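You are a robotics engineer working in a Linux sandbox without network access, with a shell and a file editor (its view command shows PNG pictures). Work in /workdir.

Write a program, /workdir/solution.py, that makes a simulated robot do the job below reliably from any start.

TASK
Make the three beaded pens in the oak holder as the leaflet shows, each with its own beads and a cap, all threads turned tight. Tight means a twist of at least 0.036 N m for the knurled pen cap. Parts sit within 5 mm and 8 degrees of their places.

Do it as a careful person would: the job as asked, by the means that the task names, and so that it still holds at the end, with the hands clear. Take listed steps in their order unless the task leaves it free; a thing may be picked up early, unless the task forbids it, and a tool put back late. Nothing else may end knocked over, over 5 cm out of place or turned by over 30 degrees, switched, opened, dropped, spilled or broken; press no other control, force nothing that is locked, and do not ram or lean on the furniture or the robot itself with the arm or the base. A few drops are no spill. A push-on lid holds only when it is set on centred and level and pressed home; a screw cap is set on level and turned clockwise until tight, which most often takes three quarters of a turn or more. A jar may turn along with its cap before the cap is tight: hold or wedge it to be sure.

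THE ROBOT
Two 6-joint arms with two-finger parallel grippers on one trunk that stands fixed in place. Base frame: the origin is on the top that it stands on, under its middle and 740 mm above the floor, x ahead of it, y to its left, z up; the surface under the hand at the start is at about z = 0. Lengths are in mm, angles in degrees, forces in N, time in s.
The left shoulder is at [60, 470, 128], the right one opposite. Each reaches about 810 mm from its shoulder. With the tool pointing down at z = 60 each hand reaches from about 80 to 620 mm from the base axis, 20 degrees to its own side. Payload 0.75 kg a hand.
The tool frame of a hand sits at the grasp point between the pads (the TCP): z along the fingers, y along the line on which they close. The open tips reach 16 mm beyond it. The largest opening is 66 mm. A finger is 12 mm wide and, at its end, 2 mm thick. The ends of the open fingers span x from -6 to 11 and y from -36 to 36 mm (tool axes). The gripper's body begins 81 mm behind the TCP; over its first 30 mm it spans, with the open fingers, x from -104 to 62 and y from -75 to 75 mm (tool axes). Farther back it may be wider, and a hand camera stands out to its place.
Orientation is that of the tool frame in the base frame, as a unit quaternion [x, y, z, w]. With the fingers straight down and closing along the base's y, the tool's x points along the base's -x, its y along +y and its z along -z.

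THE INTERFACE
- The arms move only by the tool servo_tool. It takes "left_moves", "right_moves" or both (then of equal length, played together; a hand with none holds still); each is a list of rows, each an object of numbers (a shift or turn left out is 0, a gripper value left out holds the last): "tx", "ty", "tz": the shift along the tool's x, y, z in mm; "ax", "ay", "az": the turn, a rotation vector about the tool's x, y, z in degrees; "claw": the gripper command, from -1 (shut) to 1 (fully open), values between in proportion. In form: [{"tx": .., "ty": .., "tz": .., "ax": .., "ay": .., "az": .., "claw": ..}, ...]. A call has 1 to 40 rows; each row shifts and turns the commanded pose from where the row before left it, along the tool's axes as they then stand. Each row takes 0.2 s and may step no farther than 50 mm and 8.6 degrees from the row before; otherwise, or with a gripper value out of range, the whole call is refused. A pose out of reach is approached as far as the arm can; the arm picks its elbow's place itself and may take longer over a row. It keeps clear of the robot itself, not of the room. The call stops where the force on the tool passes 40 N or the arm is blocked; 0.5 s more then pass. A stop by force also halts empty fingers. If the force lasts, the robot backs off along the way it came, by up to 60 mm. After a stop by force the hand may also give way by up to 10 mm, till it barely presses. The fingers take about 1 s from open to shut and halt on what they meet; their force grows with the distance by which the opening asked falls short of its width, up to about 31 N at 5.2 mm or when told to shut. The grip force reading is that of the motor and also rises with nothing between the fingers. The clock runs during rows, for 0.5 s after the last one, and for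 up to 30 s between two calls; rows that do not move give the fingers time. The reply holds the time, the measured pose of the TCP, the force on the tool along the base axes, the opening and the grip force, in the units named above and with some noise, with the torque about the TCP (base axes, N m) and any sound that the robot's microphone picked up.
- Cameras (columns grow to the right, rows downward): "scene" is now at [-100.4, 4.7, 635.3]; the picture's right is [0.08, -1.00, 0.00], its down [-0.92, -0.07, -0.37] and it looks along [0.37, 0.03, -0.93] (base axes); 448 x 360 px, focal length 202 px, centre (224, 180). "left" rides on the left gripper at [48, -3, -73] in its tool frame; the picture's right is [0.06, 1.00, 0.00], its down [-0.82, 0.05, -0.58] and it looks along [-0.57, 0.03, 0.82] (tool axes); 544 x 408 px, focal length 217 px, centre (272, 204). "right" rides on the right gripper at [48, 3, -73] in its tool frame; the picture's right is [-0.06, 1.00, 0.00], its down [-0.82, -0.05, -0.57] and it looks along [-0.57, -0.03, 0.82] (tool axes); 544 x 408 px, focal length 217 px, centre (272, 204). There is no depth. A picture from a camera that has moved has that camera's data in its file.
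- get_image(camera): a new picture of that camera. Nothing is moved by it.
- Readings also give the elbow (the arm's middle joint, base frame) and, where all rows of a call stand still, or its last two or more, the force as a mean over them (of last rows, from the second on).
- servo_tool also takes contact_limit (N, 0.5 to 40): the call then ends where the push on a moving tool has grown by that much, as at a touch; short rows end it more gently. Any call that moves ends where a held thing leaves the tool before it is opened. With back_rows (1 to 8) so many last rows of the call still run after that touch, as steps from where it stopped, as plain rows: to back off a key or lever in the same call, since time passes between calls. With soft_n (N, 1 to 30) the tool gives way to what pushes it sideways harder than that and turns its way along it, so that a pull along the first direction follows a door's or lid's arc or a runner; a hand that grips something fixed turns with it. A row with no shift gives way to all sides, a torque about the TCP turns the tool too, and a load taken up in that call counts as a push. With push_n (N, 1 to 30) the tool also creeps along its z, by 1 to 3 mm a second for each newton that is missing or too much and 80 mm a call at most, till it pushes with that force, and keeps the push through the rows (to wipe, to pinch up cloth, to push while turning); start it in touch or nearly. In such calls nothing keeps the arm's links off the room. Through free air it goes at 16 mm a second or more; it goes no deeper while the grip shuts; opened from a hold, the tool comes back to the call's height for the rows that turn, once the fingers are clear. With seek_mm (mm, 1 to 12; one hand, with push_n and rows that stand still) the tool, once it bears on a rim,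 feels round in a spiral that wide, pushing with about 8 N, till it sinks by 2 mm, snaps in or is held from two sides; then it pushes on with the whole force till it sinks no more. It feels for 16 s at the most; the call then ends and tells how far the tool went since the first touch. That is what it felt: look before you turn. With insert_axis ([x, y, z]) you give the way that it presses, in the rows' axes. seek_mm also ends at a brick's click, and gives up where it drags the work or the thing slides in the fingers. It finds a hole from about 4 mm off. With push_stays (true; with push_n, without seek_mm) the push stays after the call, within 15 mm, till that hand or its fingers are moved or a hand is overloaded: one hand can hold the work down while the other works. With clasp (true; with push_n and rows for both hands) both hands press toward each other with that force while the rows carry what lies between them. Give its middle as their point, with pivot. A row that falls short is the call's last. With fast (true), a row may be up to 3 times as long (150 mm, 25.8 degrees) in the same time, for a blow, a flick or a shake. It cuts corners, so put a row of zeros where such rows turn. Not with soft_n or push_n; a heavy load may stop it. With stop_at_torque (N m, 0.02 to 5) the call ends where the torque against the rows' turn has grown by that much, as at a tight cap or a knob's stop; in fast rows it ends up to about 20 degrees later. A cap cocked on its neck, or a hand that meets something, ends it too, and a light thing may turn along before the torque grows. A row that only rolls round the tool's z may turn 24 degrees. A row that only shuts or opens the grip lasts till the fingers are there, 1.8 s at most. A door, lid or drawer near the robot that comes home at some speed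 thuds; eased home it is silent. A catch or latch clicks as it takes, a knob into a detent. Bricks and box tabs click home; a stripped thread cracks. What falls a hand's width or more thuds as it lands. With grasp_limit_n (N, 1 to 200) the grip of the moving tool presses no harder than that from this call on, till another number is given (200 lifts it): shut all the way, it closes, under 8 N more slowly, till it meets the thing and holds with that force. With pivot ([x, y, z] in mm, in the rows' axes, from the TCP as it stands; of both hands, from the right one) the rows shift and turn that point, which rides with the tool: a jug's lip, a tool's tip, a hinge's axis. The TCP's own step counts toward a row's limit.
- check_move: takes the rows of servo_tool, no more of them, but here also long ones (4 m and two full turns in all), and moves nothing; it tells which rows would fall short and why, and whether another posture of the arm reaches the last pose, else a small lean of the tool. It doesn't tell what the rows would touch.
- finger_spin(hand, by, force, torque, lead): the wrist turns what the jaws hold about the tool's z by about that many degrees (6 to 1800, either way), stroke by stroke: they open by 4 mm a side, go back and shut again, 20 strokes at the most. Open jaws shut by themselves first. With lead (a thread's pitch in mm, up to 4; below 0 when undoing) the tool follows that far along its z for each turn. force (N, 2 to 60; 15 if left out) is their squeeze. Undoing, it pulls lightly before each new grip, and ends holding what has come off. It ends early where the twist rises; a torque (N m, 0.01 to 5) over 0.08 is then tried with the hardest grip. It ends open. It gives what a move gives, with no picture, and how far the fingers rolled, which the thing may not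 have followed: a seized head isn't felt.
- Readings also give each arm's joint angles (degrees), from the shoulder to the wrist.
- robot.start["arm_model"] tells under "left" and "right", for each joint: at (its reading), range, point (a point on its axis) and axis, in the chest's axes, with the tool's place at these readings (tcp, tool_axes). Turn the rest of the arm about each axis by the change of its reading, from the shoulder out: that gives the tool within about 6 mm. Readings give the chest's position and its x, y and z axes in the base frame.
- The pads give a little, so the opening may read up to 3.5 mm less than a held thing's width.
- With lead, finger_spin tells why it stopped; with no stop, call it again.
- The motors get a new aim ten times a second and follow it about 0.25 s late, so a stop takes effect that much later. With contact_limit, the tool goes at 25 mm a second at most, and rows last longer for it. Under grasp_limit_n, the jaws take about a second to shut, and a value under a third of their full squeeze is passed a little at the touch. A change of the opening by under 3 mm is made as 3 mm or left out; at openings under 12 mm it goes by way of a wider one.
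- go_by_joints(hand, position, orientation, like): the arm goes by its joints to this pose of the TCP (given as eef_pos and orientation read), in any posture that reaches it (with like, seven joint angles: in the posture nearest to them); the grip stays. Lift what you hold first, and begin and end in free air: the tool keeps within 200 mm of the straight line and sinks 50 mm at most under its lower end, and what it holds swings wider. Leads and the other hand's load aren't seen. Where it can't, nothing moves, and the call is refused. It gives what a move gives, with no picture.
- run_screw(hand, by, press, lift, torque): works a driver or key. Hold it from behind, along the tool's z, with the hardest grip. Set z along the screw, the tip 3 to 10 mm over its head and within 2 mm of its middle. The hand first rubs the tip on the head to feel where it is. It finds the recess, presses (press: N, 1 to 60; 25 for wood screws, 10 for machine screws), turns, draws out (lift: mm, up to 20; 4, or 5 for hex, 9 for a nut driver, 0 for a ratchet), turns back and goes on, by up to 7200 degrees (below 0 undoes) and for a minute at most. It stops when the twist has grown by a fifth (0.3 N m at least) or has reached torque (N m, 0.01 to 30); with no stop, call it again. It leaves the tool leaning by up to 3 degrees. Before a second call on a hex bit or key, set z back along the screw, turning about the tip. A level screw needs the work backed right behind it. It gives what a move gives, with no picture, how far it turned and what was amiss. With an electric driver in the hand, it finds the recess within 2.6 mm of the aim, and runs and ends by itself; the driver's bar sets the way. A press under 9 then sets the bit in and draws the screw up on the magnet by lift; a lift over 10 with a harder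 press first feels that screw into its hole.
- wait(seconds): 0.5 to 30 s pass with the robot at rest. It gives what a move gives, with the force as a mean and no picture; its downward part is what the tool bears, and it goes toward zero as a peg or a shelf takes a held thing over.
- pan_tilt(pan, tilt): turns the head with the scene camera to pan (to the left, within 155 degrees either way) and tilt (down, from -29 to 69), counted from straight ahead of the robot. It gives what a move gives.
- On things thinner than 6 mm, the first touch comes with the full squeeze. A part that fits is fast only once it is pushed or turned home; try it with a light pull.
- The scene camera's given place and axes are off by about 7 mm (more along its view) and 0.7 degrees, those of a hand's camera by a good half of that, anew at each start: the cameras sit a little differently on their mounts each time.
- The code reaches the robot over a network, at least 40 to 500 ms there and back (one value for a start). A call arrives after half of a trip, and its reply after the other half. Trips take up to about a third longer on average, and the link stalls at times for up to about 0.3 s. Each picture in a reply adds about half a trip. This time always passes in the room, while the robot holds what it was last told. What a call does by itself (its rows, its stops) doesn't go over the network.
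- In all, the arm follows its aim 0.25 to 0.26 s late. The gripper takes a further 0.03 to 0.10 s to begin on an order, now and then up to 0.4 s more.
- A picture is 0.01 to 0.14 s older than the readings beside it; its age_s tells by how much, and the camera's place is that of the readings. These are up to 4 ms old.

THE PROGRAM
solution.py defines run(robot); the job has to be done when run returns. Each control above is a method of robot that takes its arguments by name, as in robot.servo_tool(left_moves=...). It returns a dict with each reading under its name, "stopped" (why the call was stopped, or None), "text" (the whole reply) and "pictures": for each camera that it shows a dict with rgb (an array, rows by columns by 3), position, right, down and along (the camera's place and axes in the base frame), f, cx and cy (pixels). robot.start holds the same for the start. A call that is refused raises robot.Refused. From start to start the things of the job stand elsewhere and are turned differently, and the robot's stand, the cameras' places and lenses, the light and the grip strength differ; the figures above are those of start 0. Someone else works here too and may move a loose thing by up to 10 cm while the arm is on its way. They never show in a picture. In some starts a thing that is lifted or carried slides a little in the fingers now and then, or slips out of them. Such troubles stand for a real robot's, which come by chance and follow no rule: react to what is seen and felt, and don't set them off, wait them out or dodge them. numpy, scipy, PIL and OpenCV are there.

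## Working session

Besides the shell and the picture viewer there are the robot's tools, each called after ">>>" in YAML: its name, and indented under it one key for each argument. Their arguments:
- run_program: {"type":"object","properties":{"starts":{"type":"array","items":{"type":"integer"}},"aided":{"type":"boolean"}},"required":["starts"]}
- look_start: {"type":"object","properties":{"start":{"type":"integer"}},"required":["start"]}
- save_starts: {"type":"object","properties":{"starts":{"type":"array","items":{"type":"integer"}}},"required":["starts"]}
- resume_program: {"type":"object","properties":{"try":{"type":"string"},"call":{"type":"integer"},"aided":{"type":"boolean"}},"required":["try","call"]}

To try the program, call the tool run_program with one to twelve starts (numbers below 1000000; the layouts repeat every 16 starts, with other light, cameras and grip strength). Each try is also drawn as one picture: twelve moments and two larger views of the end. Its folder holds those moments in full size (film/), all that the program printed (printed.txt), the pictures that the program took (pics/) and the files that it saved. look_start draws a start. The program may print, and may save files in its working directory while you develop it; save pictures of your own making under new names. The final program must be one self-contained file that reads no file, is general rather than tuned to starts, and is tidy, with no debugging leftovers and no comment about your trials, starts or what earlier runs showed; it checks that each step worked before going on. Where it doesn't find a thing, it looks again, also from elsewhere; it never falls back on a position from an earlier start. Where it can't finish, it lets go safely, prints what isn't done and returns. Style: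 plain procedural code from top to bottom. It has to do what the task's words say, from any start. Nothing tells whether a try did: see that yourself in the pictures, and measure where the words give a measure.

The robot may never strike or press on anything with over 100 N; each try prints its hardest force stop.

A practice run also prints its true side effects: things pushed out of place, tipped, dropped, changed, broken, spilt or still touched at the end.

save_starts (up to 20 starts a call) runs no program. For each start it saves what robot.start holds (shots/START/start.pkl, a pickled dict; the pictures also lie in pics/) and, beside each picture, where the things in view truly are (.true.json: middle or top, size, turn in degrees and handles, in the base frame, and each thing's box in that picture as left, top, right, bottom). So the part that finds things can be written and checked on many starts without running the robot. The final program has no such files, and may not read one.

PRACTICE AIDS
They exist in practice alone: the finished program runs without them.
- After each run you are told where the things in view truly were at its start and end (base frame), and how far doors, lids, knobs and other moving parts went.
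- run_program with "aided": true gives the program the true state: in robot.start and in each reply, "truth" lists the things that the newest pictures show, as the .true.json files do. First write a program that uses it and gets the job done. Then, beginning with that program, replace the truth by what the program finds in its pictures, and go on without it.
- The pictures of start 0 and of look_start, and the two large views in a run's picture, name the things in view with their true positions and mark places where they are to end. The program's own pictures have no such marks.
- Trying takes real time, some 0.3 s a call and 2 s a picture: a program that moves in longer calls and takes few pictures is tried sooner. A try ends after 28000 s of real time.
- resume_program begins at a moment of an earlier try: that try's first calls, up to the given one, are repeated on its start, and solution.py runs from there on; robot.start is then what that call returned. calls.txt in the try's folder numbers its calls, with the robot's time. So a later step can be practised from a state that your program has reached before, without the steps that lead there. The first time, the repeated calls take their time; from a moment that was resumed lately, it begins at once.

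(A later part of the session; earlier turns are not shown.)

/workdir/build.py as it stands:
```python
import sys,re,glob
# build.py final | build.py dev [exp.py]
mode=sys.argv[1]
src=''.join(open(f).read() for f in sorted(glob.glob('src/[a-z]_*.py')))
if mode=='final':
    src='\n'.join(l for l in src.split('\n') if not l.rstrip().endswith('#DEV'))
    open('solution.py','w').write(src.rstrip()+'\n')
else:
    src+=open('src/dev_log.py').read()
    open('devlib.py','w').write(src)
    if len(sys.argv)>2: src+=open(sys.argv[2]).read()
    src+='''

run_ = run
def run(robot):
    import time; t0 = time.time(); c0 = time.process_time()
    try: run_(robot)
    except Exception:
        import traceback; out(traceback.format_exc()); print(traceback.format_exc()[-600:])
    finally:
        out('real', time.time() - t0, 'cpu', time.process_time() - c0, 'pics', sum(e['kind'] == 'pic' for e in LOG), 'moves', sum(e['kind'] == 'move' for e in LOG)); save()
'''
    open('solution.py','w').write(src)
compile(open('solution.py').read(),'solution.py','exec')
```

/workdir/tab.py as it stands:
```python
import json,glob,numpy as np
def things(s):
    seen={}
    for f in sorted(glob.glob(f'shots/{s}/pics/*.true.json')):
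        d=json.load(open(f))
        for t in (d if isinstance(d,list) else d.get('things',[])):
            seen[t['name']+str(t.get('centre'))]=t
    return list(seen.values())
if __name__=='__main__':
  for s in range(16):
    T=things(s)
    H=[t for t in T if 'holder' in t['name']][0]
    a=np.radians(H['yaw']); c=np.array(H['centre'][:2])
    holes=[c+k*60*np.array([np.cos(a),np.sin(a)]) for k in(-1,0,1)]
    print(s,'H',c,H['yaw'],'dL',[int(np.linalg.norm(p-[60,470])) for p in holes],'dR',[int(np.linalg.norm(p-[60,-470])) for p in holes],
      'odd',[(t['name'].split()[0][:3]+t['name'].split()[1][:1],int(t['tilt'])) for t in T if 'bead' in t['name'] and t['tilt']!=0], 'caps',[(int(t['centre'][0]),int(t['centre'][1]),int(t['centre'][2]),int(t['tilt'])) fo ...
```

```bash
cd /workdir && sed -n 620,1200p solution.py
```

```text
def match_holder(view, holder, reach):
    """The holder's edges that are found near where they should be: those of wood, stripe and holes."""
    local = from_holder(view, holder)
    return [find_edges(local, values, edges, reach) for values, edges in zip(tints(view), holder_edges(local['place']))]


def fit_holder(views, holder):
    """The holder's pose near a given one that fits the pictures best, and how many edges per picture agree with it."""
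    def misfits(trial, matches):
        edges = [misfit(from_holder(view, trial), *found) + spread
                 for view, match in zip(views, matches) for found, spread in zip(match, STATE[view['hand']]['spread'])]
        return np.concatenate([(trial - holder) / 3] + edges)

    fitted = holder
    for reach in (8, 4, 2):
        matches = [match_holder(view, fitted, reach)[:1 if reach > 6 else 2] for view in views]
        fitted = least_squares(misfits, fitted, args=(matches,), loss='soft_l1', f_scale=reach / 5).x
    return fitted, (np.abs(misfits(fitted, matches)) < 1.5).sum() / len(views)


def note_holder(holder):
    """Note the holder's pose, and the pens that stand in it."""
    STATE['holder'] = holder
    block('holder', holder, HOLDER_TOP, 2, (HALF_LENGTH, HALF_WIDTH), holder[2])
    for colour in STATE['done']:
        block(colour + ' pen', socket(colour), 154, 11)


def socket(colour):
    """The place on the table under the holder's hole for a pen."""
    x, y, yaw = STATE['holder']
    return np.array([x, y, 0]) + PITCH * (list(DESIGN).index(colour) - 1) * level(yaw)


def find_holder(hand):
    """Measure the holder anew from where all of it is in view, until two measurements agree."""
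    spot, last = np.array([0, 0, 185]), STATE['holder']
    for _ in range(4):
        target = np.array([*last[:2], 20])
        options = [(10 * abs(level(yaw - last[2])[0]) + abs(lean - 10) / 4, grip_axes(yaw, lean))
                   for yaw in YAWS for lean in (-5, 10, 25)]
        view = look_at(hand, target, choose(hand, target, [spot], options, opening(hand)), spot)
        holder, agreeing = fit_holder([view], spot_holder(view, last, 130, last[2] + np.arange(-60, 61, 5)))
        if agreeing > 45:
            note_holder(holder)
            if norm(holder - last) < 2.5:
                return
            last = holder
    raise Trouble('the holder was not found')


# ---------------------------------------------------------------- calibration

def finger_edges(width):
    """The edges of both fingers at an opening, in the tool's frame."""
    one = np.concatenate([edge(TIP_FAR, TIP_NEAR, TIP_FAR + 10 * EDGE_NEAR, 8)[:, 1:-1],
                          edge(TIP_FAR, TIP_FAR + 50 * EDGE_FAR, TIP_NEAR + 20 * EDGE_NEAR, 20),
                          edge(TIP_NEAR, TIP_NEAR + 40 * EDGE_NEAR, TIP_FAR + 20 * EDGE_FAR, 20)], 1)
    one[::2, :, 1] += width / 2
    return np.concatenate([one, one * [1, -1, 1]], 1)


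def set_errors(hand, errors):
    """Take on errors of the joints' zeros, of the shoulder's place, and of the camera's place and axes."""
    STATE[hand].update(zero=errors[:6], shift=errors[6:9], eye=MOUNT[hand][0] + errors[9:12],
                       eye_axes=turn(errors[12:15]) @ MOUNT[hand][1], spread=errors[15:18])


def match_fingers(views):
    """Find the camera's place from the fingers, the only thing that stays dark in all its pictures."""
    hand = views[0]['hand']
    dark = -np.percentile([view['image'].mean(2) for view in views], 85, axis=0).astype(np.float32) / .8
    view = dict(views[0], free=np.pad(np.ones(np.subtract(dark.shape, 12), np.float32), 6))
    edges = finger_edges(view['opening'])
    for reach in (24, 16, 10, 6, 3, 2):
        found = find_edges(in_tool(view), dark, edges, reach)
        fit = least_squares(lambda eye: np.r_[misfit(dict(in_tool(view), place=eye), *found), (eye - MOUNT[hand][0]) / 10],
                            STATE[hand]['eye'], loss='soft_l1', f_scale=reach / 8)
        STATE[hand]['eye'] = fit.x
    return found


def adjust(views, holder):
    """Fit the errors of both arms and the holder's pose to pictures of it. Returns the pose, the misfit and the edge count."""
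    fingers, unknowns = {}, np.r_[np.zeros(36), holder]
    for k, hand in enumerate(HANDS):
        set_errors(hand, np.zeros(18))
        own = [view for view in views if view['hand'] == hand]
        STATE[hand].update(white=whitest([view['image'] for view in own]), given=fit_given_place(own))
        for view in own:
            view['image'] = view['image'] / STATE[hand]['white']
        fingers[hand] = own[0], match_fingers(own)
        unknowns[18 * k + 9:18 * k + 12] = STATE[hand]['eye'] - MOUNT[hand][0]
        for view in own:
            view['free'] = unhidden(view)
    likely = np.r_[np.tile([2.5] * 6 + [2, 2, .7] + [10] * 3 + [.4] * 3 + [1] * 3, 2), 30, 30, 10]
    start = np.r_[np.zeros(36), holder]

    def misfits(unknowns, matches, noise):
        for k, hand in enumerate(HANDS):
            set_errors(hand, unknowns[18 * k:18 * k + 18])
        parts = [(unknowns - start) / likely * 2] + [misfit(in_tool(view), *found) / .4 for view, found in fingers.values()]
        for view, match in zip(views, matches):
            local, spreads = from_holder(placed(view), unknowns[36:]), STATE[view['hand']]['spread']
            parts += [(misfit(local, *found) + spread) / noise for found, spread in zip(match, spreads)]
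        return np.concatenate(parts)

    corners = grid([-60, -60, 60, 60], [-20, 20], [HOLDER_TOP / 2])
    matches = []
    for view in map(placed, views):
        rough = spot_holder(view, holder, 75, holder[2] + np.arange(-16, 17, 4))
        matches.append([(corners, project(from_holder(view, rough), corners), np.repeat(np.tile(np.eye(2), (2, 1)), 2, 0))])
    for reach in (24, 12, 6, 3, 2):
        if reach < 24:
            matches = [match_holder(placed(view), unknowns[36:], reach)[:1 if reach > 6 else 3] for view in views]
        unknowns = least_squares(misfits, unknowns, args=(matches, reach / 5), loss='soft_l1', x_scale=likely, max_nfev=12).x
        rest = misfits(unknowns, matches, 1)
        if reach == 12:
            unknowns[36:] = start[36:] = stripe_side([placed(view) for view in views], unknowns[36:])
    return unknowns[36:], np.percentile(np.abs(rest), 80), len(rest) / len(views)


def calibration_postures(hand, target, count):
    """Postures, as unlike each other as may be, from which the hand's camera sees the target."""
    options = []
    for yaw, lean, distance in grid(np.arange(0, 360, 20), [-35, -15, 10, 30], [150, 200]):
        q = viewpoint(hand, target, grip_axes(yaw, lean), [10, 0, distance])
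        if leeway(q) > 4 and clearances(hand, [q], 66).min() > 12:
            options.append(q)
    options = np.array(options)
    scaled = options / (options.std(0) + 5)
    chosen = [int(options[:, 5].argmin())]
    while len(chosen) < count:
        chosen.append(int(norm(scaled[:, None] - scaled[chosen]).min(1).argmax()))
    return sorted(options[chosen], key=lambda q: q[5] + q[3] / 2)


def overview():
    """A picture of the whole table from the head."""
    order('pan_tilt', pan=0., tilt=58.)
    view = take('scene')
    return dict(view, image=view['image'] / whitest([view['image']]), free=unhidden(view))


def note_clutter(scene):
    """Keep clear of any large coloured thing on the table but the holder."""
    image = scene['image']
    ground = at_height(scene, grid(np.arange(image.shape[0]), np.arange(image.shape[1]))[:, ::-1], 15).reshape(image.shape)
    coloured = (np.ptp(image, axis=2) > .3 * image.max(2) + .03) & (np.abs(ground[..., :2] - [270, 0]) < [230, 700]).all(2)
    labels, count = ndimage.label(ndimage.binary_opening(ndimage.binary_closing(coloured), iterations=3))
    for label in range(1, count + 1):
        place, size, yaw = cv2.minAreaRect(ground[labels == label][:, :2].astype(np.float32))
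        if min(size) > 50 and norm(place - STATE['holder'][:2]) > 90:
            block('clutter %d' % label, place, 95, 20, np.divide(size, 2) - 20, yaw)


def calibrate():
    """Measure the holder, and with it how far the arms and their cameras are from what they read."""
    block('head pole', [0, 0], 700, 65)
    block('the unknown', [300, 0], 150, 900)
    for hand in HANDS:
        block(hand + ' shoulder', SHOULDER[hand], 190, 114)
        block(hand + ' foot', SHOULDER[hand], 190, 104)
        park(hand, 66)
    for _ in range(3):
        scene = overview()
        holder = spot_holder(scene, [330, 0], 210, np.arange(0, 180, 5))
        views = []
        for hand in HANDS:
            for q in calibration_postures(hand, np.array([*holder[:2], 30]), 9):
                travel(hand, q)
                views.append(take(hand))
            park(hand)
        holder, rest, count = adjust(views, holder)
        if rest < 1 and count > 80:
            note_holder(holder)
            note_clutter(scene)
            return
    raise Trouble('the holder could not be measured')


# ---------------------------------------------------------------- beads and caps

LEAN = 29  # of a hand whose camera is straight above what it holds
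HELD = np.array([3., 0, 10])  # where the middle of a bead or cap is held, in the tool's frame
HUES = dict(purple=271, pink=334, red=1, orange=23, brown=22, yellow=49, green=121, blue=226, teal=172)
SHAPES = dict(purple='round', pink='round', black='round', brown='round', white='cube', yellow='cube', blue='cube',
              orange='faceted', red='faceted', green='faceted', cap='cap')
LOOK_ALIKE = dict(white='cap', cap='white')
FIELD = grid(np.arange(-20, 560, 1.25), np.arange(-600, 600, 1.25), [12]).reshape(464, 960, 3)


def rings(profile, count, turned=0):
    """Corners of a body with count sides, from the (radius, height) pairs of its profile."""
    return np.array([radius * level(turned + angle) + height * UP
                     for radius, height in profile for angle in np.arange(count) * 360 / count])


CORNERS = dict(round=rings([(np.sqrt(81 - z * z), z) for z in (-8, -6, -3, 0, 3, 6, 8)], 20),
               cube=np.concatenate([grid(*np.roll([[-8, 8], [-7, 7], [-7, 7]], k, 0)) for k in range(3)]),
               faceted=rings([(6.5, -8), (10, -3.7), (10, 3.7), (6.5, 8)], 6, 30),
               cap=rings([(7, -8), (7, 2), (6.2, 4), (4.7, 6), (2, 7.7)], 20))
LYING = rot_y(90)
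RESTING = dict(round=[np.eye(3)],
               cube=[rot_z(yaw) for yaw in range(0, 90, 9)],
               faceted=[rot_z(yaw) for yaw in range(0, 60, 10)] + [rot_z(yaw) @ LYING for yaw in range(0, 180, 10)],
               cap=[np.eye(3)] + [rot_z(yaw) @ LYING for yaw in range(0, 360, 12)])


def ramp(values, low, high):
    return np.clip((values - low) / (high - low), 0, 1)


def likeness(colours, kind):
    """How well colours fit a kind of part, from zero to one."""
    flat = cv2.cvtColor(colours.reshape(-1, 1, 3).astype(np.float32), cv2.COLOR_RGB2HSV)
    hue, saturation, value = np.moveaxis(flat.reshape(colours.shape), -1, 0)
    if kind not in HUES:
        bright = dict(white=ramp(value, .3, .5), cap=ramp(value, .12, .3), black=ramp(value, .36, .24))[kind]
        return bright * ramp(saturation * value / (value + .15), .24, .12)
    strong = dict(orange=ramp(saturation, .57, .67), brown=ramp(saturation, .67, .6) * ramp(value, .75, .62)).get(kind, 1)
    width = 24 if kind in ('green', 'blue', 'purple', 'teal') else 15
    return ramp(np.abs(wrap(hue - HUES[kind])), width, 7) * ramp(saturation, .22, .36) * strong


def changes(image, blur):
    """How fast the colours change from pixel to pixel, as a tensor: xx, xy and yy."""
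    soft = cv2.GaussianBlur(np.log(image + .12), (0, 0), blur)
    dx, dy = (cv2.Sobel(soft, cv2.CV_32F, *way) / 8 for way in ((1, 0), (0, 1)))
    return np.dstack([(dx * dx).mean(2), (dx * dy).mean(2), (dy * dy).mean(2)])


def edge_strength(tensor, normal):
    """By how much the colours change faster along a normal than across it."""
    x, y = normal[..., 0], normal[..., 1]
    along = tensor[..., 0] * x * x + 2 * tensor[..., 1] * x * y + tensor[..., 2] * y * y
    across = tensor[..., 0] + tensor[..., 2] - along
    return np.maximum(np.sqrt(np.abs(along)) - np.sqrt(np.abs(across)) / 2, 0)


def disc(inner, outer):
    """A kernel that takes the mean over a ring of the table's map."""
    radius = norm(grid(np.arange(-14, 15), np.arange(-14, 15))).reshape(29, 29) * 1.25
    kernel = ((radius >= inner) & (radius <= outer)).astype(np.float32)
    return kernel / kernel.sum()


def seen_steeply(view, field):
    """Which places of the field a view sees from well above."""
    return norm(field - view['place']) < 1.45 * view['place'][2]


def chart(views, field):
    """Maps of how much each place of the field looks like each kind of part, and like bare felt."""
    counts = np.zeros(field.shape[:2], np.float32)
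    maps = {kind: counts.copy() for kind in (*SHAPES, 'felt')}
    for view in views:
        seen = seen_steeply(view, field)
        area = ndimage.find_objects(seen.astype(int))[0]
        pixels = project(view, field[area])
        flat, free = sample(view['image'], pixels), sample(view['free'], pixels)
        tensor, sides = changes(flat, .7), []
        for angle in np.arange(16) * 22.5:
            normal = level(angle)[:2].astype(np.float32)
            strength = edge_strength(tensor, normal)
            shifts = [np.c_[np.eye(2), -normal * radius / 1.25] for radius in (6.8, 8, 9.2, 10.5)]
            sides.append(np.max([cv2.warpAffine(strength, shift, free.shape[::-1]) for shift in shifts], 0))
        outlined = np.sort(sides, 0)[:8].mean(0)
        weight = (ndimage.minimum_filter(free, 17, mode='constant') > .99) * seen[area]
        counts[area] += weight
        grey = ramp(flat.max(2), .65, .55) * ramp(np.ptp(flat, axis=2), .15, .1)
        maps['felt'][area] += cv2.filter2D(grey, -1, disc(0, 17)) ** 4 * weight
        for kind in SHAPES:
            like = likeness(flat, kind)
            score = cv2.filter2D(like, -1, disc(2.5, 6.5))
            if kind in HUES:
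                score = score - 2 * cv2.filter2D(like, -1, disc(14, 17))
            else:
                score = score ** 3 * np.sqrt(outlined / .1).clip(0, 1.3)
            maps[kind][area] += cv2.dilate(score.clip(0), np.ones((3, 3))) * weight
    return {kind: cv2.GaussianBlur(maps[kind] / (counts + .25), (0, 0), 1.5) for kind in maps}


def silhouette(view, corners, centre):
    """Pixels round a convex body, counted from that of its centre, and the outward normals there."""
    hull = cv2.convexHull((project(view, centre + corners) - project(view, centre)).astype(np.float32))[:, 0]
    sides = np.roll(hull, -1, 0) - hull
    ends = np.cumsum(norm(sides))
    marks = (np.arange(36) + .5) / 36 * ends[-1]
    k = np.searchsorted(ends, marks)
    return hull[k] + sides[k] * (1 - (ends[k] - marks) / norm(sides[k]))[:, None], unit(sides[k, ::-1] * [1, -1])


def lit(view):
    """Zero where the picture is much darker than round about, as in a part's shadow, else one."""
    value = view['image'].max(2)
    around = cv2.medianBlur((170 * value).clip(0, 255).astype(np.uint8), 61).astype(np.float32) / 170
    return ramp(value / (around + .01), .5, .75)


def outline_shows(values, normals):
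    """How clearly an outline shows at each of its points, from the changes of colour there."""
    return np.sqrt(edge_strength(values, normals).clip(0, .16) / .1)


def upright(kind):
    """The turns in which a part can stand."""
    return [axes for axes in RESTING[SHAPES[kind]] if axes[2, 2] > .9]


def fit_part(views, kind, near, span, heights, turns=None):
    """The pose near a place in which a part's outline and colour fit the pictures best. A pale part's shadow is left out."""
    layers = [np.dstack([changes(view['image'], .9), view['free']]) for view in views]
    likes = [likeness(view['image'], kind) for view in views]
    trusts = [lit(view) if kind in LOOK_ALIKE else np.ones_like(view['free']) for view in views]
    corners = CORNERS[SHAPES[kind]]

    def best_of(centres, turns):
        found = []
        for axes in turns:
            clear, trusted, colour, shown = np.zeros((4, len(centres)))
            for view, layer, like, trust in zip(views, layers, likes, trusts):
                rim, normals = silhouette(view, corners @ axes.T, centres.mean(0))
                middles = project(view, centres)[:, None]
                values = sample(layer, middles + rim)
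                shows = outline_shows(values, normals) * values[..., 3]
                clear += shows.sum(1)
                trusted += (shows * sample(trust, middles + .8 * rim)).sum(1)
                shown += values[..., 3].sum(1)
                colour += sample(like, middles + .7 * rim[::2]).mean(1) / len(views)
            shown = np.maximum(shown, 20 * len(views))
            score = trusted / shown + colour
            k = score.argmax()
            found.append(dict(kind=kind, centre=centres[k], axes=axes, clear=clear[k] / shown[k], score=score[k]))
        return max(found, key=lambda fit: fit['score'])

    steps = np.arange(-span, span + .1, 1)
    part = best_of(grid(near[0] + steps, near[1] + steps, heights), turns or RESTING[SHAPES[kind]])
    for step in (.5, .2, .1):
        steps = np.arange(-2, 3) * step
        part = best_of(part['centre'] + grid(steps, steps, 2 * steps if len(heights) > 1 else [0]),
                       [rot_z(6 * yaw) @ part['axes'] for yaw in steps])
    centre, body = part['centre'], corners @ part['axes'].T
    inside = [sample(like, project(view, centre) + .8 * silhouette(view, body, centre)[0]) for view, like in zip(views, likes)]
    return dict(part, colour=np.percentile(inside, 25 if kind == 'cap' else 60))


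def fit_cap(views, near, heights):
    """The pose of a cap near a place. It glitters, unlike flat things, and if it lies, its knurl's lines show its axis."""
    steps = np.arange(-8, 8.1, .4)
    top = grid(steps, steps, [5]).reshape(41, 41, 3)
    standing = fit_part(views, 'cap', near, 9, heights, upright('cap'))
    tensors = [changes(sample(view['image'], project(view, standing['centre'] + top)), .5) for view in views]
    yy, xy, xx = np.mean(tensors, 0)[norm(top[..., :2]) < 6].mean(0)
    axis = heading([xx - yy, 2 * xy]) / 2 + 90
    lying = fit_part(views, 'cap', near, 9, heights, [rot_z(axis + yaw) @ LYING for yaw in (0, 180)])
    cap = lying if lying['score'] + np.hypot(xx - yy, 2 * xy) / (xx + yy) - .38 > standing['score'] else standing
    return dict(cap, clear=cap['clear'] + 3 * min(np.sqrt(xx + yy) - .05, .05))


def fits(part):
    """Whether a fitted part is really there."""
    return part['clear'] > .6 and part['colour'] > .5


def find_hole(views, centre, ends):
    """Of the directions in which a bead's hole may end, the one at which a dark spot shows best, and its contrast."""
    across = unit(np.cross(ends, [.8, .6, .013]))
    ring = np.stack([across * c + np.cross(ends, across) * s for c, s, _ in map(level, range(0, 360, 45))], 1)
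    total, weights = np.zeros((2, len(ends)))
    for view in views:
        value, toward = view['image'].max(2), unit(view['place'] - centre)
        facing = ends @ toward
        outer = ends * np.sign(facing)[:, None]
        inside = sample(value, project(view, centre + 7.3 * outer[:, None] + 1.1 * ring)).mean(1)
        around = np.percentile(sample(value, project(view, centre + 7.6 * outer[:, None] + 3.9 * ring)), 25, axis=1)
        weight = ramp(np.abs(facing), .35, .7)
        total, weights = total + weight * (around - inside) / (around + .04), weights + weight
    contrast = total / np.maximum(weights, .7)
    return ends[contrast.argmax()], contrast.max()


# ---------------------------------------------------------------- finding things

OUTLOOKS = np.array([[130, 170], [250, 150], [370, 150], [485, 150], [485, 380], [370, 380], [250, 380], [150, 300]])
PEN_GRIP, PEN_HALF = 82, 69  # the height of the middle of a pen in its block, and half its length
BOARD = (127.5, 107.5)  # from the middle of a felt board to that of its rim
ROD_TIP, COLLAR = 143, 89  # heights on a pen in the holder


def nearer(place):
    return 'left' if place[1] > 0 else 'right'


def look_down(hand, target):
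    """A picture of the table around a place, from high above."""
    options = [(8 * abs(level(yaw)[1]) + abs(lean - 12) / 3, grip_axes(yaw, lean))
               for yaw in YAWS for lean in (-20, -5, 12, 30)]
    return look_around(hand, target, [grid([8], [0], [205])], options, 66, least=10)


def barrel_shows(views, colour, places):
    """How well the barrel of an upright pen shows at each of some places."""
    total, seen = np.zeros((2, len(places)))
    for view in views:
        toward = unit((view['place'] - places) * [1, 1, 0])[:, None]
        barrel, across = places[:, None] + 3 * toward + np.arange(-9, 10, 6)[:, None] * UP, 12 * np.cross(UP, toward)
        like, free = likeness(view['image'], colour), sample(view['free'], project(view, barrel))
        middle, left, right = (sample(like, project(view, barrel + side * across)) for side in (0, 1, -1))
        total, seen = total + ((middle - left - right) * free).mean(1), seen + free.mean(1)
    return total / (seen + .3)


def peaks(scores, field, spacing, least):
    """The places of a field with the highest scores near them, the best first."""
    found = (scores == cv2.dilate(scores, np.ones((spacing, spacing)))) & (scores > least) & (field[..., 0] < 540)
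    places = field[found][np.argsort(-scores[found])]
    taken = [name for name in STATE['blocks'] if 'clutter' in name or 'foot' in name]
    return list(places[gaps(places, taken).min(1) > -8][:8])


def note_pens(views):
    """Note where the pens may stand that are not yet in the holder, and the block that they stand in."""
    STATE['pens'], field = {}, FIELD[::2, ::2] + 48 * UP
    for colour in DESIGN:
        if colour not in STATE['done']:
            STATE['blocks'].pop(colour + ' pen', None)
            scores = barrel_shows(views, colour, field.reshape(-1, 3)).reshape(field.shape[:2])
            scores = cv2.GaussianBlur(scores, (0, 0), 1)
            STATE['pens'][colour] = [place * [1, 1, 0] for place in peaks(scores, field, 21, .3)]
            for place in STATE['pens'][colour][:1]:
                block(colour + ' pen', place, 151, 10)
    row = sorted((places[0] for places in STATE['pens'].values() if places), key=lambda place: place[1])
    if len(row) == len(DESIGN):
        block('pen block', (row[0] + row[-1]) / 2, 46, 5, (90, 15), heading(row[-1] - row[0]))


def note_board(hand, views):
    """Note the felt board on a hand's side, a little smaller than it is, from its thin wooden rim."""
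    field, (total, counts) = FIELD - 4 * UP, np.zeros((2, *FIELD.shape[:2]), np.float32)
    for view in views:
        pixels = project(view, field)
        weight = sample(view['free'], pixels) * seen_steeply(view, field) * (view['hand'] == hand)
        total, counts = total + weight * sample(ramp(tints(view)[0], .1, .5), pixels), counts + weight
    wood, patch, found = total / (counts + .1), grid(*[np.arange(-130, 131) * 1.25] * 2, [0]), []
    for yaw in np.arange(-16, 16.1, .5):
        off_rim = np.abs((np.abs(patch @ rot_z(yaw))[:, :2] - BOARD).max(1)).reshape(261, 261)
        rim, beside = ramp(off_rim, 3.5, 1.5), (np.abs(off_rim - 8) < 2.5)
        scores = cv2.filter2D(wood, -1, rim / rim.sum() - beside / beside.sum(), borderType=cv2.BORDER_CONSTANT)
        scores *= field[..., 1] * SIDE[hand] > 0
        found.append((scores.max(), yaw, *field.reshape(-1, 3)[scores.argmax()]))
    score, yaw, *place = max(found)
    if score > .3:
        block(hand + ' board', place, 8, 0, BOARD, yaw)


def note_part(place):
    """A loose part is noted smaller than it is, so that the hand keeps off it where it can."""
    block(('part', *place[:2]), place, place[2] + 3, 3)


def unnote_parts(place, reach):
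    """Forget the loose parts near a place."""
    STATE['blocks'] = {name: box for name, box in STATE['blocks'].items()
                       if name[0] != 'part' or norm(box[:2] - place[:2]) > reach}
    STATE['parts'] = {kind: [other for other in places if norm(other - place) > reach]
                      for kind, places in STATE['parts'].items()}


def free_place(hand):
    """Where a part can be put on the felt, with room all round."""
    places, felt = STATE['felt'][:, :3] + 4 * UP, STATE['felt'][:, 3]
    room = gaps(places * [1, 1, 0], [name for name in STATE['blocks'] if name not in BOARDS]).min(1)
    return places[np.argmax(np.minimum(room, 60) + 100 * felt - norm(places - [310, 260 * SIDE[hand], 16]) / 6)]


def failures(place):
    """The yaws of the hand with which grips have failed at a place."""
    return [yaw for other, yaw in STATE['failed'] if norm(other[:2] - place[:2]) < 12]


def note_parts(views):
    """Note the places where each kind of bead and the caps may lie, the likeliest first."""
    unnote_parts(UP, np.inf)
    solid = [name for name in STATE['blocks'] if name in ('holder', 'pen block')]
    field = FIELD + HOLDER_TOP * UP * (gaps(FIELD.reshape(-1, 3), solid).min(1) < -2).reshape(*FIELD.shape[:2], 1)
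    maps = chart(views, field)
    STATE.update(parts={}, felt=np.c_[FIELD[::4, ::4].reshape(-1, 3), maps.pop('felt')[::4, ::4].ravel()])
    for kind, scores in maps.items():
        STATE['parts'][kind] = sorted(peaks(scores, field, 17, .25), key=lambda place: len(failures(place)))
    for kind, places in STATE['parts'].items():
        for place in places[:3 if kind in ('cap', 'brown') else 1]:
            note_part(place)


def survey():
    """Look over the whole table with both hands, and note what is where."""
    block('the unknown', [300, 0], 150, 900)
    views = []
    for hand in HANDS:
        use(hand)
        for place in OUTLOOKS * [1, SIDE[hand]] + STATE['chance'].uniform(-20, 20, OUTLOOKS.shape):
            try:
                views += look_down(hand, np.r_[place, 0])
            except NoWay:
                continue
    del STATE['blocks']['the unknown']
    find_holder(use(nearer(STATE['holder'])))
    for hand in HANDS:
        note_board(hand, views)
    note_pens(views)
    note_parts(views)


# ---------------------------------------------------------------- taking and putting down

# What the opening reads with a proper hold of each shape.
WIDTHS = dict(round=(14.5, 19), cube=(13, 17.5), faceted=(14, 21), cap=(11, 14.4), pen=(7.3, 11.7), rough=(9, 24))
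# Directions all over the upper half of a sphere.
ENDS = np.array([rot_z(yaw) @ rot_y(tilt)[:, 2] for tilt in range(0, 91, 5) for yaw in np.arange(0, 360, 300 / (tilt + .5))])


def spot_at(lean, height, side=0., ahead=0.):
    """Where a thing is in the tool's frame before the hand has come down to it."""
    return HELD + grip_axes(0, lean).T @ [ahead, side, -height]


def least_lean(hand, target, leans):
    """The first of some leans with which the hand gets a little beyond a target."""
    beyond = target + 20 * level(outward(hand, target))
    for lean in leans:
        if sum(leeway(viewpoint(hand, beyond, grip_axes(yaw, lean), HELD)) > 4 for yaw in YAWS) > 2:
            break
    return lean


def rise(hand, height, width=None):
    """Go straight up by a height."""
    drive(hand, upward(hand, read_joints(hand), pose(hand)[0][2] + height), width)


def check_grip(hand, shape):
    """Make sure by the fingers' opening that they hold a thing of this shape."""
    if not WIDTHS[shape][0] < opening(hand) < WIDTHS[shape][1]:
        raise Trouble('the %s hand has no proper hold of its part' % hand)


def grasp(hand, centre, axes, shape, height):
    """Come down from just above a thing, shut the fingers on it and lift it by a height."""
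    goal = viewpoint(hand, centre, axes, HELD)
    try:
        arrive(hand, goal, viewpoint(hand, centre + 20 * UP, axes, HELD) - goal, 1)
        set_jaws(hand, 0)
        check_grip(hand, shape)
    except Trouble:
        let_go(hand, height)
        raise
    STATE[hand].update(up=pose(hand)[1].T @ UP, origin=(centre, axes, height))
    rise(hand, height)
    check_grip(hand, shape)


def let_go(hand, height):
    """Open the fingers and go up."""
    set_jaws(hand, 32)
    STATE[hand].update(load=np.zeros((0, 3)), origin=None)
    rise(hand, height)


def put_down(hand, centre, axes, height):
    """Lower the held thing from a height to a place, and let go of it."""
    above, goal = (viewpoint(hand, centre + gap * UP, axes, HELD) for gap in (height, 1))
    travel(hand, above)
    arrive(hand, goal, above - goal, 3)
    let_go(hand, height)


def put_back(hand):
    """Put what a hand holds back where it was taken, and leave the hand open."""
    if STATE[hand]['origin'] and opening(hand) > 5:
```

```bash
cd /workdir && sed -n 1200,1742p solution.py
```

```text
    if STATE[hand]['origin'] and opening(hand) > 5:
        carefully(rise, hand, 30)
        carefully(put_down, hand, *STATE[hand]['origin'])
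    if STATE[hand]['origin'] or opening(hand) < 25:
        let_go(hand, 30)


def lying_hole(hand, part, views):
    """The direction of the hole of a bead that shows none from above, from pictures taken aslant."""
    shape, first = SHAPES[part['kind']], heading(part['axes'][:, 1])
    spot, ends = spot_at(-25, 28), ENDS
    if shape != 'round':
        ends = np.array([level(first + yaw) for yaw in ((0, 90) if shape == 'cube' else range(0, 180, 5))])
    for facing in (first, first + 90):
        options = [(abs(wrap(2 * (yaw - facing))) / 6 + abs(lean + 25) / 2, grip_axes(yaw, lean))
                   for yaw in YAWS for lean in (-25, -15, -5)]
        axes = carefully(choose, hand, part['centre'], [spot], options, 66)
        if axes is not None:
            views = views + [look_at(hand, part['centre'], axes, spot, 66)]
    part = fit_part(views, part['kind'], part['centre'], 2, part['centre'][2] + np.arange(-4, 5, 2))
    return part, *find_hole(views[-2:], part['centre'], ends)


def examine(hand, kind, near):
    """A close look at what may be a part: its pose with the direction that is to point up, or None."""
    choices = [[spot_at(LEAN, height, side) for side in (-apart, apart, 0)]
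               for height, apart in ((32, 30), (32, 12), (75, 12))]
    options = [(abs(lean - LEAN), grip_axes(yaw, lean)) for yaw in YAWS for lean in (LEAN, 38, 10, -10)]
    views, heights = look_around(hand, near, choices, options, 66), near[2] + np.array([-4, 0, 4])
    part = fit_cap(views, near, heights) if kind == 'cap' else fit_part(views, kind, near, 9, heights)
    up, contrast = find_hole(views, part['centre'], ENDS[ENDS[:, 2] > .5])
    if not fits(part):
        return None
    if kind in LOOK_ALIKE and fit_part(views, LOOK_ALIKE[kind], near, 9, heights)['score'] > part['score'] + .05:
        return None
    turns = [part['axes']]
    if kind == 'cap':
        up = part['axes'][:, 2]
    elif contrast > .3 and up[2] > (.94 if SHAPES[kind] == 'round' else .8):
        up, turns = UP, upright(kind)
    elif contrast < .3:
        part, up, contrast = lying_hole(hand, part, views)
        turns = [part['axes']]
        if contrast < .15 and kind not in HUES and part['clear'] < .8:
            return None
    height, name = floor(part['centre'])
    return dict(fit_part(views, kind, part['centre'], 2, [height + 8], turns), up=up, floor=name, view=views[-1],
                sure=kind == 'cap' or contrast > .15)


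def crowding(part, yaw):
    """How much of the ground that the fingers sweep is taken by a board's pins."""
    swept = grid(np.arange(-7, 8), np.r_[-19:-11, 12:20], [-5]) @ rot_z(yaw).T + part['centre']
    pins = ramp(cv2.morphologyEx(part['view']['image'].max(2), cv2.MORPH_TOPHAT, np.ones((7, 7))), .1, .25)
    return min(sample(pins, project(part['view'], swept)).mean() * 100, 8)


def grip_yaws(part):
    """The yaws of the hand with which the fingers get a good hold of a part."""
    shape, first = SHAPES[part['kind']], heading(part['axes'][:, 1])
    if shape in ('faceted', 'cap') and part['up'][2] < .5:
        return heading(part['up']) + np.arange(0, 360, 90 if shape == 'faceted' else 180)
    return first + np.arange(0, 360, dict(cube=90, faceted=60).get(shape, 10))


def pick(hand, part, grips, rough=False):
    """Take a part with the best of some (drawback, yaw, lean) grips, and return that grip. A rough one needs less room."""
    centre = part['centre']
    unnote_parts(centre, 14)
    tried = np.array(failures(centre))
    options = [(drawback + crowding(part, yaw) + 8 * (np.abs(wrap(2 * (yaw - tried))) < 40).sum(), grip_axes(yaw, lean))
               for drawback, yaw, lean in grips]
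    axes = choose(hand, centre, [HELD, HELD + [-8, 0, 25]], options, 32, [part['floor']] + [hand + ' shoulder'] * rough)
    grip = next(grip for grip, option in zip(grips, options) if option[1] is axes)
    STATE['failed'].append((centre, grip[1]))
    view = look_at(hand, centre, axes, spot_at(grip[2], 25), 32)
    again = fit_part([view], part['kind'], centre, 3, [centre[2]], [part['axes']])
    if again['colour'] < .5:
        raise Trouble('the %s part is no longer there' % part['kind'])
    grasp(hand, again['centre'], axes, 'rough' if rough else SHAPES[part['kind']], 30)
    STATE['failed'] = [(place, yaw) for place, yaw in STATE['failed'] if norm(place - centre) > 20]
    STATE[hand]['load'] = HELD + CORNERS['cube']
    return grip


def set_aside(hand, lean):
    """Put the held part down on the felt, where there is room all round. Returns that place."""
    place = free_place(hand)
    put_down(hand, place, choose(hand, place, [HELD, spot_at(lean, 30)], any_yaw(lean), 32, BOARDS), 30)
    return place


def stand_up(hand, part):
    """Take a lying part across its axis, and put it down with the hand tipped over. Returns its new place."""
    up = part['up']
    tilt = np.degrees(np.arccos(up[2]))
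    swings = {heading(-up): tilt, heading(up): 180 - tilt if tilt > 80 and part['kind'] != 'cap' else -tilt}
    after = {(yaw, lean): np.clip(lean - swing, -44, 38)
             for yaw, swing in swings.items() for lean in (38, 29, 10, -10, -30, -42)}
    rest = {(yaw, lean): abs(lean - after[yaw, lean] - swings[yaw]) for yaw, lean in after}
    _, yaw, lean = pick(hand, part, [(rest[grip] / 3 + abs(grip[1] - LEAN) / 10, *grip) for grip in rest if rest[grip] < 18])
    return set_aside(hand, after[yaw, lean])


def move_aside(hand, part):
    """Bring a part, in whatever grip there is room for, to where the hand has more room. Returns its new place."""
    good = grip_yaws(part)
    grips = [(np.abs(wrap(yaw - good)).min() / 3 + abs(lean - 10) / 10, yaw, lean)
             for yaw in good[0] + np.arange(0, 360, 7.5) for lean in (38, 29, 10, -10, -30)]
    return set_aside(hand, pick(hand, part, grips, rough=True)[2])


def take_upright(hand, part, lean):
    """Take a part if it stands and there is room for that. Else put it so that it can be taken. Returns its last place."""
    if part['sure'] and len(failures(part['centre'])) < 2:
        try:
            if part['up'][2] < .99:
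                return stand_up(hand, part)
            pick(hand, part, [(0, yaw, lean) for yaw in grip_yaws(part)])
            return part['centre']
        except NoWay:
            if STATE[hand]['origin']:
                raise
    return move_aside(hand, part)


def fetch(kind, target):
    """Take a bead or cap upright, in a grip with which it can be brought to a target. Returns the hand."""
    while STATE['parts'][kind]:
        near = STATE['parts'][kind].pop(0)
        hand = use(nearer(near))
        for _ in range(8):
            part = carefully(examine, hand, kind, near)
            if part is None:
                break
            place = carefully(take_upright, hand, part, least_lean(hand, target, (LEAN, 36, 42)))
            if place is None:
                put_back(hand)
            elif STATE[hand]['origin']:
                return hand
            else:
                near = place
    raise Trouble('no %s part was found' % kind)


# ---------------------------------------------------------------- the pens

ROD_SHOWS = .95  # the least score of a rod that is really there


def rod_spots(lean):
    """Three spots of the tool's frame at which the camera sees a rod's tip past the fingers, from directions that cross."""
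    eye = grip_axes(0, lean) @ (MOUNT['left'][0] - HELD)
    return [spot_at(lean, 24, 42 * level(way)[1], eye[0] + 42 * level(way)[0]) for way in (-55, 0, 55)]


def rod_views(hand, tip, axes, lean, width=None):
    """Three pictures of a rod's tip."""
    return [look_at(hand, tip, axes, spot, width) for spot in rod_spots(lean)]


def find_rod(views, near, span, bare=20):
    """The place of a rod's tip near a given one, and how well it shows: as a bright disc, with two edges below it."""
    layers = [np.dstack([changes(view['image'], .7), cv2.GaussianBlur(np.log(view['image'].min(2) + .2), (0, 0), .7)])
              for view in views]
    ring, shaft = rings([(1, 0)], 12), -np.linspace(.2, 1, 9)[:, None] * bare * UP
    for step, count, heights in ((.4, span / .4, [-3, -1.5, 0, 1]), (.1, 4, [-.8, -.4, 0, .4, .8])):
        steps = np.arange(-count, count + .1) * step
        tips = near + grid(steps, steps, heights)
        scores = np.zeros((3, len(tips)))
        for view, layer in zip(views, layers):
            def around(offsets):
                return sample(layer, project(view, tips)[:, None] + project(view, near + offsets) - project(view, near))

            def strength(offsets, normals):
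                return outline_shows(around(offsets), unit(project(view, near + normals) - project(view, near)))

            across = unit(np.cross(UP, near - view['place']))
            scores[0] += np.sqrt(strength(shaft + 1.5 * across, across) * strength(shaft - 1.5 * across, across)).mean(1)
            scores[1] += strength(1.6 * ring, ring).mean(1)
            scores[2] += np.tanh(around(1.1 * ring)[..., 3].mean(1) - around(2.4 * ring)[..., 3].mean(1))
        best = scores.sum(0).argmax()
        near = tips[best]
    return near, scores[:, best].sum() / len(views)


def fetch_pen(colour):
    """Draw a pen out of its block. Returns the hand and its lean."""
    name = colour + ' pen'
    while STATE['pens'][colour]:
        near = STATE['pens'][colour].pop(0)
        hand = use(nearer(near))
        lean = least_lean(hand, socket(colour) + 170 * UP, (12, 20, 29))
        spots = [HELD] + [spot + spot_at(lean, PEN_HALF) - HELD for spot in rod_spots(lean)]
        axes = choose(hand, near + PEN_GRIP * UP, spots, any_yaw(lean), 32, [name])
        views = rod_views(hand, near + (PEN_GRIP + PEN_HALF) * UP, axes, lean, 32)
        tip, score = find_rod(views, near + (PEN_GRIP + PEN_HALF) * UP, 7)
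        centre = tip - PEN_HALF * UP
        if score > ROD_SHOWS and barrel_shows(views, colour, centre[None] - 22 * UP)[0] > .3:
            travel(hand, viewpoint(hand, centre, axes, spot_at(lean, 88)), 32)
            del STATE['blocks'][name]
            drive(hand, straight(hand, read_joints(hand), viewpoint(hand, centre, axes, spot_at(lean, 20)), 20))
            grasp(hand, centre, axes, 'pen', 60)
            STATE[hand]['load'] = HELD + np.linspace(-PEN_HALF, 30, 6)[:, None] * STATE[hand]['up']
            return hand, lean
    raise Trouble('the %s pen was not found' % colour)


def insert_pen(colour):
    """Bring a pen into its hole of the holder."""
    hand, lean = fetch_pen(colour)
    find_holder(hand)
    lowest = (HOLDER_TOP + PEN_HALF - 24) * UP
    spots = [HELD, spot_at(lean, 50), spot_at(lean, 80)]
    STATE[hand]['load'], load = np.zeros((0, 3)), STATE[hand]['load']
    axes = choose(hand, socket(colour) + lowest, spots, any_yaw(lean), 32)
    STATE[hand]['load'] = load
    travel(hand, viewpoint(hand, socket(colour) + lowest, axes, spots[1]))
    check_grip(hand, 'pen')
    start, goal = (viewpoint(hand, socket(colour) + lowest, axes, spot_at(lean, height)) for height in (46, 32))
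    arrive(hand, goal, start - goal, 1)
    for height in (9, 0):
        goal = viewpoint(hand, socket(colour) + lowest, axes, spot_at(lean, height))
        drive(hand, straight(hand, read_joints(hand), goal, 6))
        if pose(hand)[0][2] > true_pose(hand, goal)[0][2] + 10:
            raise Trouble('the %s pen does not go into its hole' % colour)
    let_go(hand, 80)


def inspect(colour, hand=None):
    """Pictures of the top of a pen in the holder, by a given hand or else by the one at work."""
    hand, tip = hand or use(STATE['busy'] or nearer(socket(colour))), socket(colour) + ROD_TIP * UP
    return rod_views(hand, tip, choose(hand, tip, rod_spots(LEAN), any_yaw(LEAN), 32), LEAN, 32)


def pen_is_in(colour):
    """Look whether a pen stands in its hole of the holder."""
    _, score = find_rod(inspect(colour), socket(colour) + ROD_TIP * UP, 7)
    if score < ROD_SHOWS:
        return False
    STATE['done'][colour] = []
    note_holder(STATE['holder'])
    return True


# ---------------------------------------------------------------- threading

RUN_UP = np.array([1.5, -2, -1.5, 1.5, 1.5, 1.5])
HOVER = 7  # how far over a rod's tip a part is lined up


def in_hand(kind, views, lean):
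    """The centre of the held part in the tool's frame. It lies midway between the fingers, and is sought along them."""
    corners = CORNERS[SHAPES[kind]] @ rot_z(90) @ grip_axes(0, lean)
    centres = HELD + np.arange(-7, 7.1, .1)[:, None] * grip_axes(0, lean)[0]
    scores = np.zeros(len(centres))
    for view in map(in_tool, views):
        image, (rim, normals) = view['image'], silhouette(view, corners, HELD)
        like = 2 * ramp(np.ptp(image, axis=2) / (image.max(2) + .2), .3, .15) if kind == 'cap' else likeness(image, kind)
        middles = project(view, centres)[:, None]
        values = sample(np.dstack([changes(image, .9), view['free']]), middles + rim)
        shows = outline_shows(values, normals) + sample(like, middles + .8 * rim) - sample(like, middles + 1.2 * rim)
        scores += (shows * values[..., 3]).sum(1) / np.maximum(values[..., 3].sum(1), 20)
    return centres[scores.argmax()]


def roll_in_hand(views, centre, lean):
    """The roll of the hand that sets the hole of a round bead upright. The fingers may turn such a bead as they shut."""
    tensor, found = np.mean([changes(view['image'], .7) for view in views], 0), []
    for roll, ahead in grid(np.arange(-42, 43, 2), np.linspace(-1.2, 1.2, 5)):
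        rim = project(in_tool(views[0]), centre + (rings([(2.5, 7.6)], 16) + [ahead, 0, 0]) @ grip_axes(0, lean, roll))
        found.append((outline_shows(sample(tensor, rim), unit(rim - rim.mean(0))).mean(), roll))
    return max(found)[1]


def on_rod(views, colour, kind, layer):
    """The pose that fits a part best at a layer on the rod of a pen."""
    centre = socket(colour) + (COLLAR + 9 + 16 * layer) * UP
    return fit_part(views, kind, centre, 4, [centre[2]], upright(kind))


def rod_tip(views, colour):
    """The place of the tip of a pen in the holder, or None. The top bead, if there is one, tells closely where to look."""
    beads = STATE['done'][colour]
    if not beads:
        tip, score = find_rod(views, socket(colour) + ROD_TIP * UP, 5)
        return tip if score > ROD_SHOWS else None
    bead = on_rod(views, colour, beads[-1], len(beads) - 1)
    span, bare = (1.6, 20) if len(beads) < len(DESIGN[colour]) else (.8, 4)
    tip, score = find_rod(views, np.r_[bead['centre'][:2], ROD_TIP], span, bare)
    return tip if fits(bead) else None


def dip(hand, goal, depth):
    """Come precisely to joint angles, then go down by the shoulder alone, in short steps, by a depth or till it stalls."""
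    eased = arrive(hand, goal, RUN_UP, .4, 4) + FRICTION * np.sign(RUN_UP) * [.7, 0, .7, .7, .7, .7]
    top = true_pose(hand, goal)[0]
    lever = norm((top - SHOULDER[hand])[:2])
    for asked in np.arange(8, depth + 12, 4):
        follow(hand, [eased + [0, np.degrees((asked - back) / lever), 0, 0, 0, 0] for back in (4, 2, 0)])
        sunk = top[2] - pose(hand)[0][2]
        if sunk > depth or asked - sunk > 6:
            break


def look_across(hand, target):
    """A picture of a place over the holder from the side, from as near as there is room."""
    along = {yaw: abs(level(yaw - STATE['holder'][2])[0]) for yaw in YAWS}
    options = [(12 * along[yaw] + abs(lean + 60) / 5, grip_axes(yaw, lean))
               for yaw in YAWS for lean in (-30, -45, -60, -72) if along[yaw] < .92]
    return look_around(hand, target, grid([15], [0], [110, 160, 210])[:, None], options, 32, least=8)


def beads_stay(hand, colour):
    """Look with the other hand whether the bottom bead of a pen is at its usual height."""
    other = HANDS[hand == 'left']
    note_hand(hand, read_joints(hand))
    try:
        views = look_across(other, socket(colour) + (COLLAR + 17) * UP)
    finally:
        carefully(park, other)
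        unnote_hand()
    low, high = (on_rod(views, colour, DESIGN[colour][0], layer)['colour'] for layer in (0, 1))
    return low > max(high, .5)


def cap_is_caught(hand, colour):
    """A cap goes on by only 3 mm, but then carries its pen. Lift it by a bead's height to see that, and set it down again."""
    seat = read_joints(hand)
    rise(hand, 18)
    if carefully(beads_stay, hand, colour):
        return False
    drive(hand, straight(hand, read_joints(hand), seat, 5))
    return True


def bring_onto_rod(hand, kind, colour):
    """Bring the held part onto the rod of a pen."""
    up = STATE[hand]['up']
    lean, roll = heading([-up[2], up[0]]), 0
    for attempt in range(7):
        tip, spots = socket(colour) + ROD_TIP * UP, [spot_at(lean, -5), spot_at(lean, 30, 0, -10)] + rod_spots(lean)
        axes = choose(hand, tip, spots, any_yaw(lean, roll), 32, [colour + ' pen'])
        views = rod_views(hand, tip, axes, lean)
        check_grip(hand, SHAPES[kind])
        tip, centre = rod_tip(views, colour), in_hand(kind, views, lean)
        needed = roll_in_hand(views, centre, lean) if SHAPES[kind] == 'round' else 0
        if tip is None:
            find_holder(hand)
        if tip is None or abs(needed - roll) > 7:
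            roll = needed
            continue
        aside = 1.2 * level(137 * attempt) * (attempt > 1)  # later tries feel round the place
        dip(hand, viewpoint(hand, tip + aside + (HOVER + 8) * UP, axes, centre), HOVER + 9)
        place, axes = pose(hand)
        if cap_is_caught(hand, colour) if kind == 'cap' else (place + axes @ HELD)[2] < ROD_TIP + 3.5:
            return
        rise(hand, ROD_TIP + 32 - pose(hand)[0][2])
    raise Trouble('the %s part does not go onto the rod' % kind)


def put_on(colour, kind):
    """Put a bead or a cap on the rod of a pen."""
    hand = fetch(kind, socket(colour) + 165 * UP)
    bring_onto_rod(hand, kind, colour)
    let_go(hand, 28)


def is_on(colour, kind):
    """Look whether a bead is the top one on the rod of a pen."""
    part = on_rod(inspect(colour), colour, kind, len(STATE['done'][colour]))
    if fits(part):
        STATE['done'][colour].append(kind)
    return fits(part)


# ---------------------------------------------------------------- tightening the caps

CAP_HEIGHT, BARREL_HEIGHT = 147, 67  # where the two hands take hold of a pen in the holder
CAP_GRIP = np.array([2., 0, 11.5])  # where the middle of a cap is turned, in the tool's frame
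DOME = rings([(2, 0), (3.5, 0), (5, 0)], 12)  # points that lie well within a cap's outline
THREAD = 1300  # degrees that the hand turns at least, for a little over three turns of thread


def plan_hold(hand, colour):
    """Joint angles on the way on which a hand reaches for a pen's barrel from the side, with its camera low."""
    barrel, spots = socket(colour) + BARREL_HEIGHT * UP, [HELD + [0, 0, back] for back in (50, 30, 12, 0)]
    options = [(abs(lean + 67) / 4, grip_axes(yaw, lean)) for yaw in YAWS for lean in (-60, -67, -74)]
    axes = choose(hand, barrel, spots, options, 32, [colour + ' pen'])
    return [viewpoint(hand, barrel, axes, spot) for spot in spots]


def plan_stroke(hand, colour):
    """The score and the hand's axes of the longest and most upright clockwise stroke about a cap, up to 100 degrees."""
    plans = []
    for lean in (0, 8, -8, 15, -15, 22, -22, 29, -29):
        turns = [grip_axes(-yaw, lean) for yaw in YAWS]
        postures = [viewpoint(hand, socket(colour) + CAP_HEIGHT * UP, axes, CAP_GRIP) for axes in turns]
        slack = np.array([min(leeway(q), clearances(hand, [q], 32, [colour + ' pen']).min() - 3) for q in postures])
        for first, count in grid(range(len(YAWS)), range(5, 12)).astype(int):
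            stroke = np.arange(first, first + count) % len(YAWS)
            if slack[stroke].min() > 4:
                plans.append((5 * count - abs(lean) + 2 * min(slack[stroke].min(), 18), [turns[k] for k in stroke]))
    if not plans:
        raise NoWay('the %s hand has no room to turn the cap of the %s pen' % (hand, colour))
    return max(plans, key=lambda plan: plan[0])


def plan_hands(colour):
    """Which hand turns a cap and by what stroke, and which holds the pen and by what way."""
    plans = []
    for hand, other in (HANDS, HANDS[::-1]):
        try:
            way = plan_hold(other, colour)
            note_hand(other, way[-1])
            plans.append((*plan_stroke(hand, colour), hand, other, way))
        except NoWay:
            continue
        finally:
            unnote_hand()
    if not plans:
        raise NoWay('the two hands have no room at the %s pen' % colour)
    return max(plans, key=lambda plan: plan[0])[1:]


def cap_in(views, colour):
    """The middle of the cap on a pen, or None. Where its outline is faint, its grey dome still hides the top bead."""
    cap = on_rod(views, colour, 'cap', len(DESIGN[colour]))
    grey = np.mean([sample(likeness(view['image'], 'cap'), project(view, cap['centre'] + DOME)) for view in views])
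    return np.r_[cap['centre'][:2], CAP_HEIGHT] if cap['clear'] + 3 * grey > 3.33 else None


def has_cap(colour):
    """Look whether a pen in the holder has a cap on."""
    return cap_in(inspect(colour), colour) is not None


def is_tight(colour):
    """Whether a cap has had all its turns, the last strokes with clearly more twist than the first, or twice as many."""
    angles, twists = np.reshape(STATE['strokes'][colour], (-1, 2)).T
    if angles.sum() < THREAD:
        return False
    return np.median(twists[-3:]) > np.median(twists[angles.cumsum() < 900]) + .06 or angles.sum() >= 2 * THREAD


def turn_cap(hand, stroke, other, colour):
    """Turn a cap stroke by stroke till it is tight. From then on the pen slips round in the other hand."""
    cap, angle = cap_in(inspect(colour, hand), colour), 10 * (len(stroke) - 1)
    if cap is None:
        raise Trouble('the cap of the %s pen is not there' % colour)
    way = [viewpoint(hand, cap, axes, CAP_GRIP) for axes in stroke]
    above = viewpoint(hand, cap + 14 * UP, stroke[0], CAP_GRIP)
    travel(hand, viewpoint(hand, cap + 25 * UP, stroke[0], CAP_GRIP), 32)
    for _ in range(0, THREAD + 700, angle):
        if is_tight(colour):
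            return
        arrive(hand, way[0], above - way[0], 1.2)
        set_jaws(hand, 0)
        check_grip(hand, 'cap')
        check_grip(other, 'pen')
        place, axes = pose(hand)
        press = 3.5 * UP * (len(STATE['strokes'][colour]) < 2)  # till its thread bites, a cap lifts off at a touch
        drive(hand, [viewpoint(hand, cap - press, later, (cap - place) @ axes * [1, 0, 1]) for later in stroke])
        STATE['strokes'][colour].append((angle, STATE['reply'][hand + '_torque'][2]))
        set_jaws(hand, 32)
        drive(hand, way[-2::-1])


def tighten(colour):
    """Hold a pen's barrel with one hand, and turn its cap tight with the other."""
    find_holder(use(STATE['busy'] or nearer(socket(colour))))
    stroke, hand, other, way = plan_hands(colour)
    travel(use(other), way[0], 32)
    try:
        drive(other, way[1:3])
        arrive(other, way[-1], way[2] - way[-1], .8)
        set_jaws(other, 0)
        check_grip(other, 'pen')
        note_hand(other, way[-1])
        turn_cap(hand, stroke, other, colour)
    finally:
        carefully(let_go, hand, 30)
        carefully(park, hand)
        unnote_hand()
        carefully(set_jaws, other, 32)
        carefully(drive, other, way[2::-1])


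def close_pen(colour):
    """Put a cap on a pen unless it has one, and turn it tight."""
    if not has_cap(colour):
        STATE['strokes'][colour] = []
        put_on(colour, 'cap')
        if not has_cap(colour):
            raise Trouble('the cap did not stay on the %s pen' % colour)
    tighten(colour)


def is_closed(colour):
    """Look whether a pen has its cap, and tell whether that has been turned tight."""
    return has_cap(colour) and is_tight(colour)


# ---------------------------------------------------------------- the job

def free_hands():
    """Have both hands put back whatever they still hold."""
    for hand in HANDS:
        carefully(put_back, hand)


def persist(act, check, *names):
    """Do a step until a look shows that it has worked, with a new survey of the table after each failure."""
    for attempt in range(6):
        if attempt:
            carefully(survey)
        carefully(act, *names)
        free_hands()
        if carefully(check, *names):
            return
    raise Trouble('six tries have failed')


def run(robot):
    """Do the leaflet's steps in their order. Where one cannot be done, let go and say what is left."""
    steps = [('%s pen into the holder' % colour, insert_pen, pen_is_in, colour) for colour in DESIGN]
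    steps += [('%s bead onto the %s pen' % (beads[layer], colour), put_on, is_on, colour, beads[layer])
              for layer in range(3) for colour, beads in DESIGN.items()]
    steps += [('cap tight on the %s pen' % colour, close_pen, is_closed, colour) for colour in DESIGN]
    try:
        begin(robot)
        calibrate()
        survey()
        while steps:
            persist(*steps[0][1:])
            steps.pop(0)
    except Trouble as trouble:
        print('Stopped: %s. Not done: %s.' % (trouble, '; '.join(step[0] for step in steps)))
        free_hands()
    else:
        print('All three pens are beaded, and their caps are tight.')
    for hand in HANDS:
        carefully(park, hand)
```

```bash
cd /workdir && cp solution.py tmp/final_new.py && cp -r src tmp/src_042 && grep -nE "out\(|tag\(|log_|DEV|truth" solution.py; awk 'length>130' solution.py | wc -l; python build.py dev exp.py && timeout 500 python mock.py 5 2>&1 | tail -5
```

```text
0
no orange part was found
TROUBLE in put_on no orange part was found
All three pens are beaded, and their caps are tight.
5 time 1582 {'pink': 3, 'teal': 3, 'purple': 3}
```

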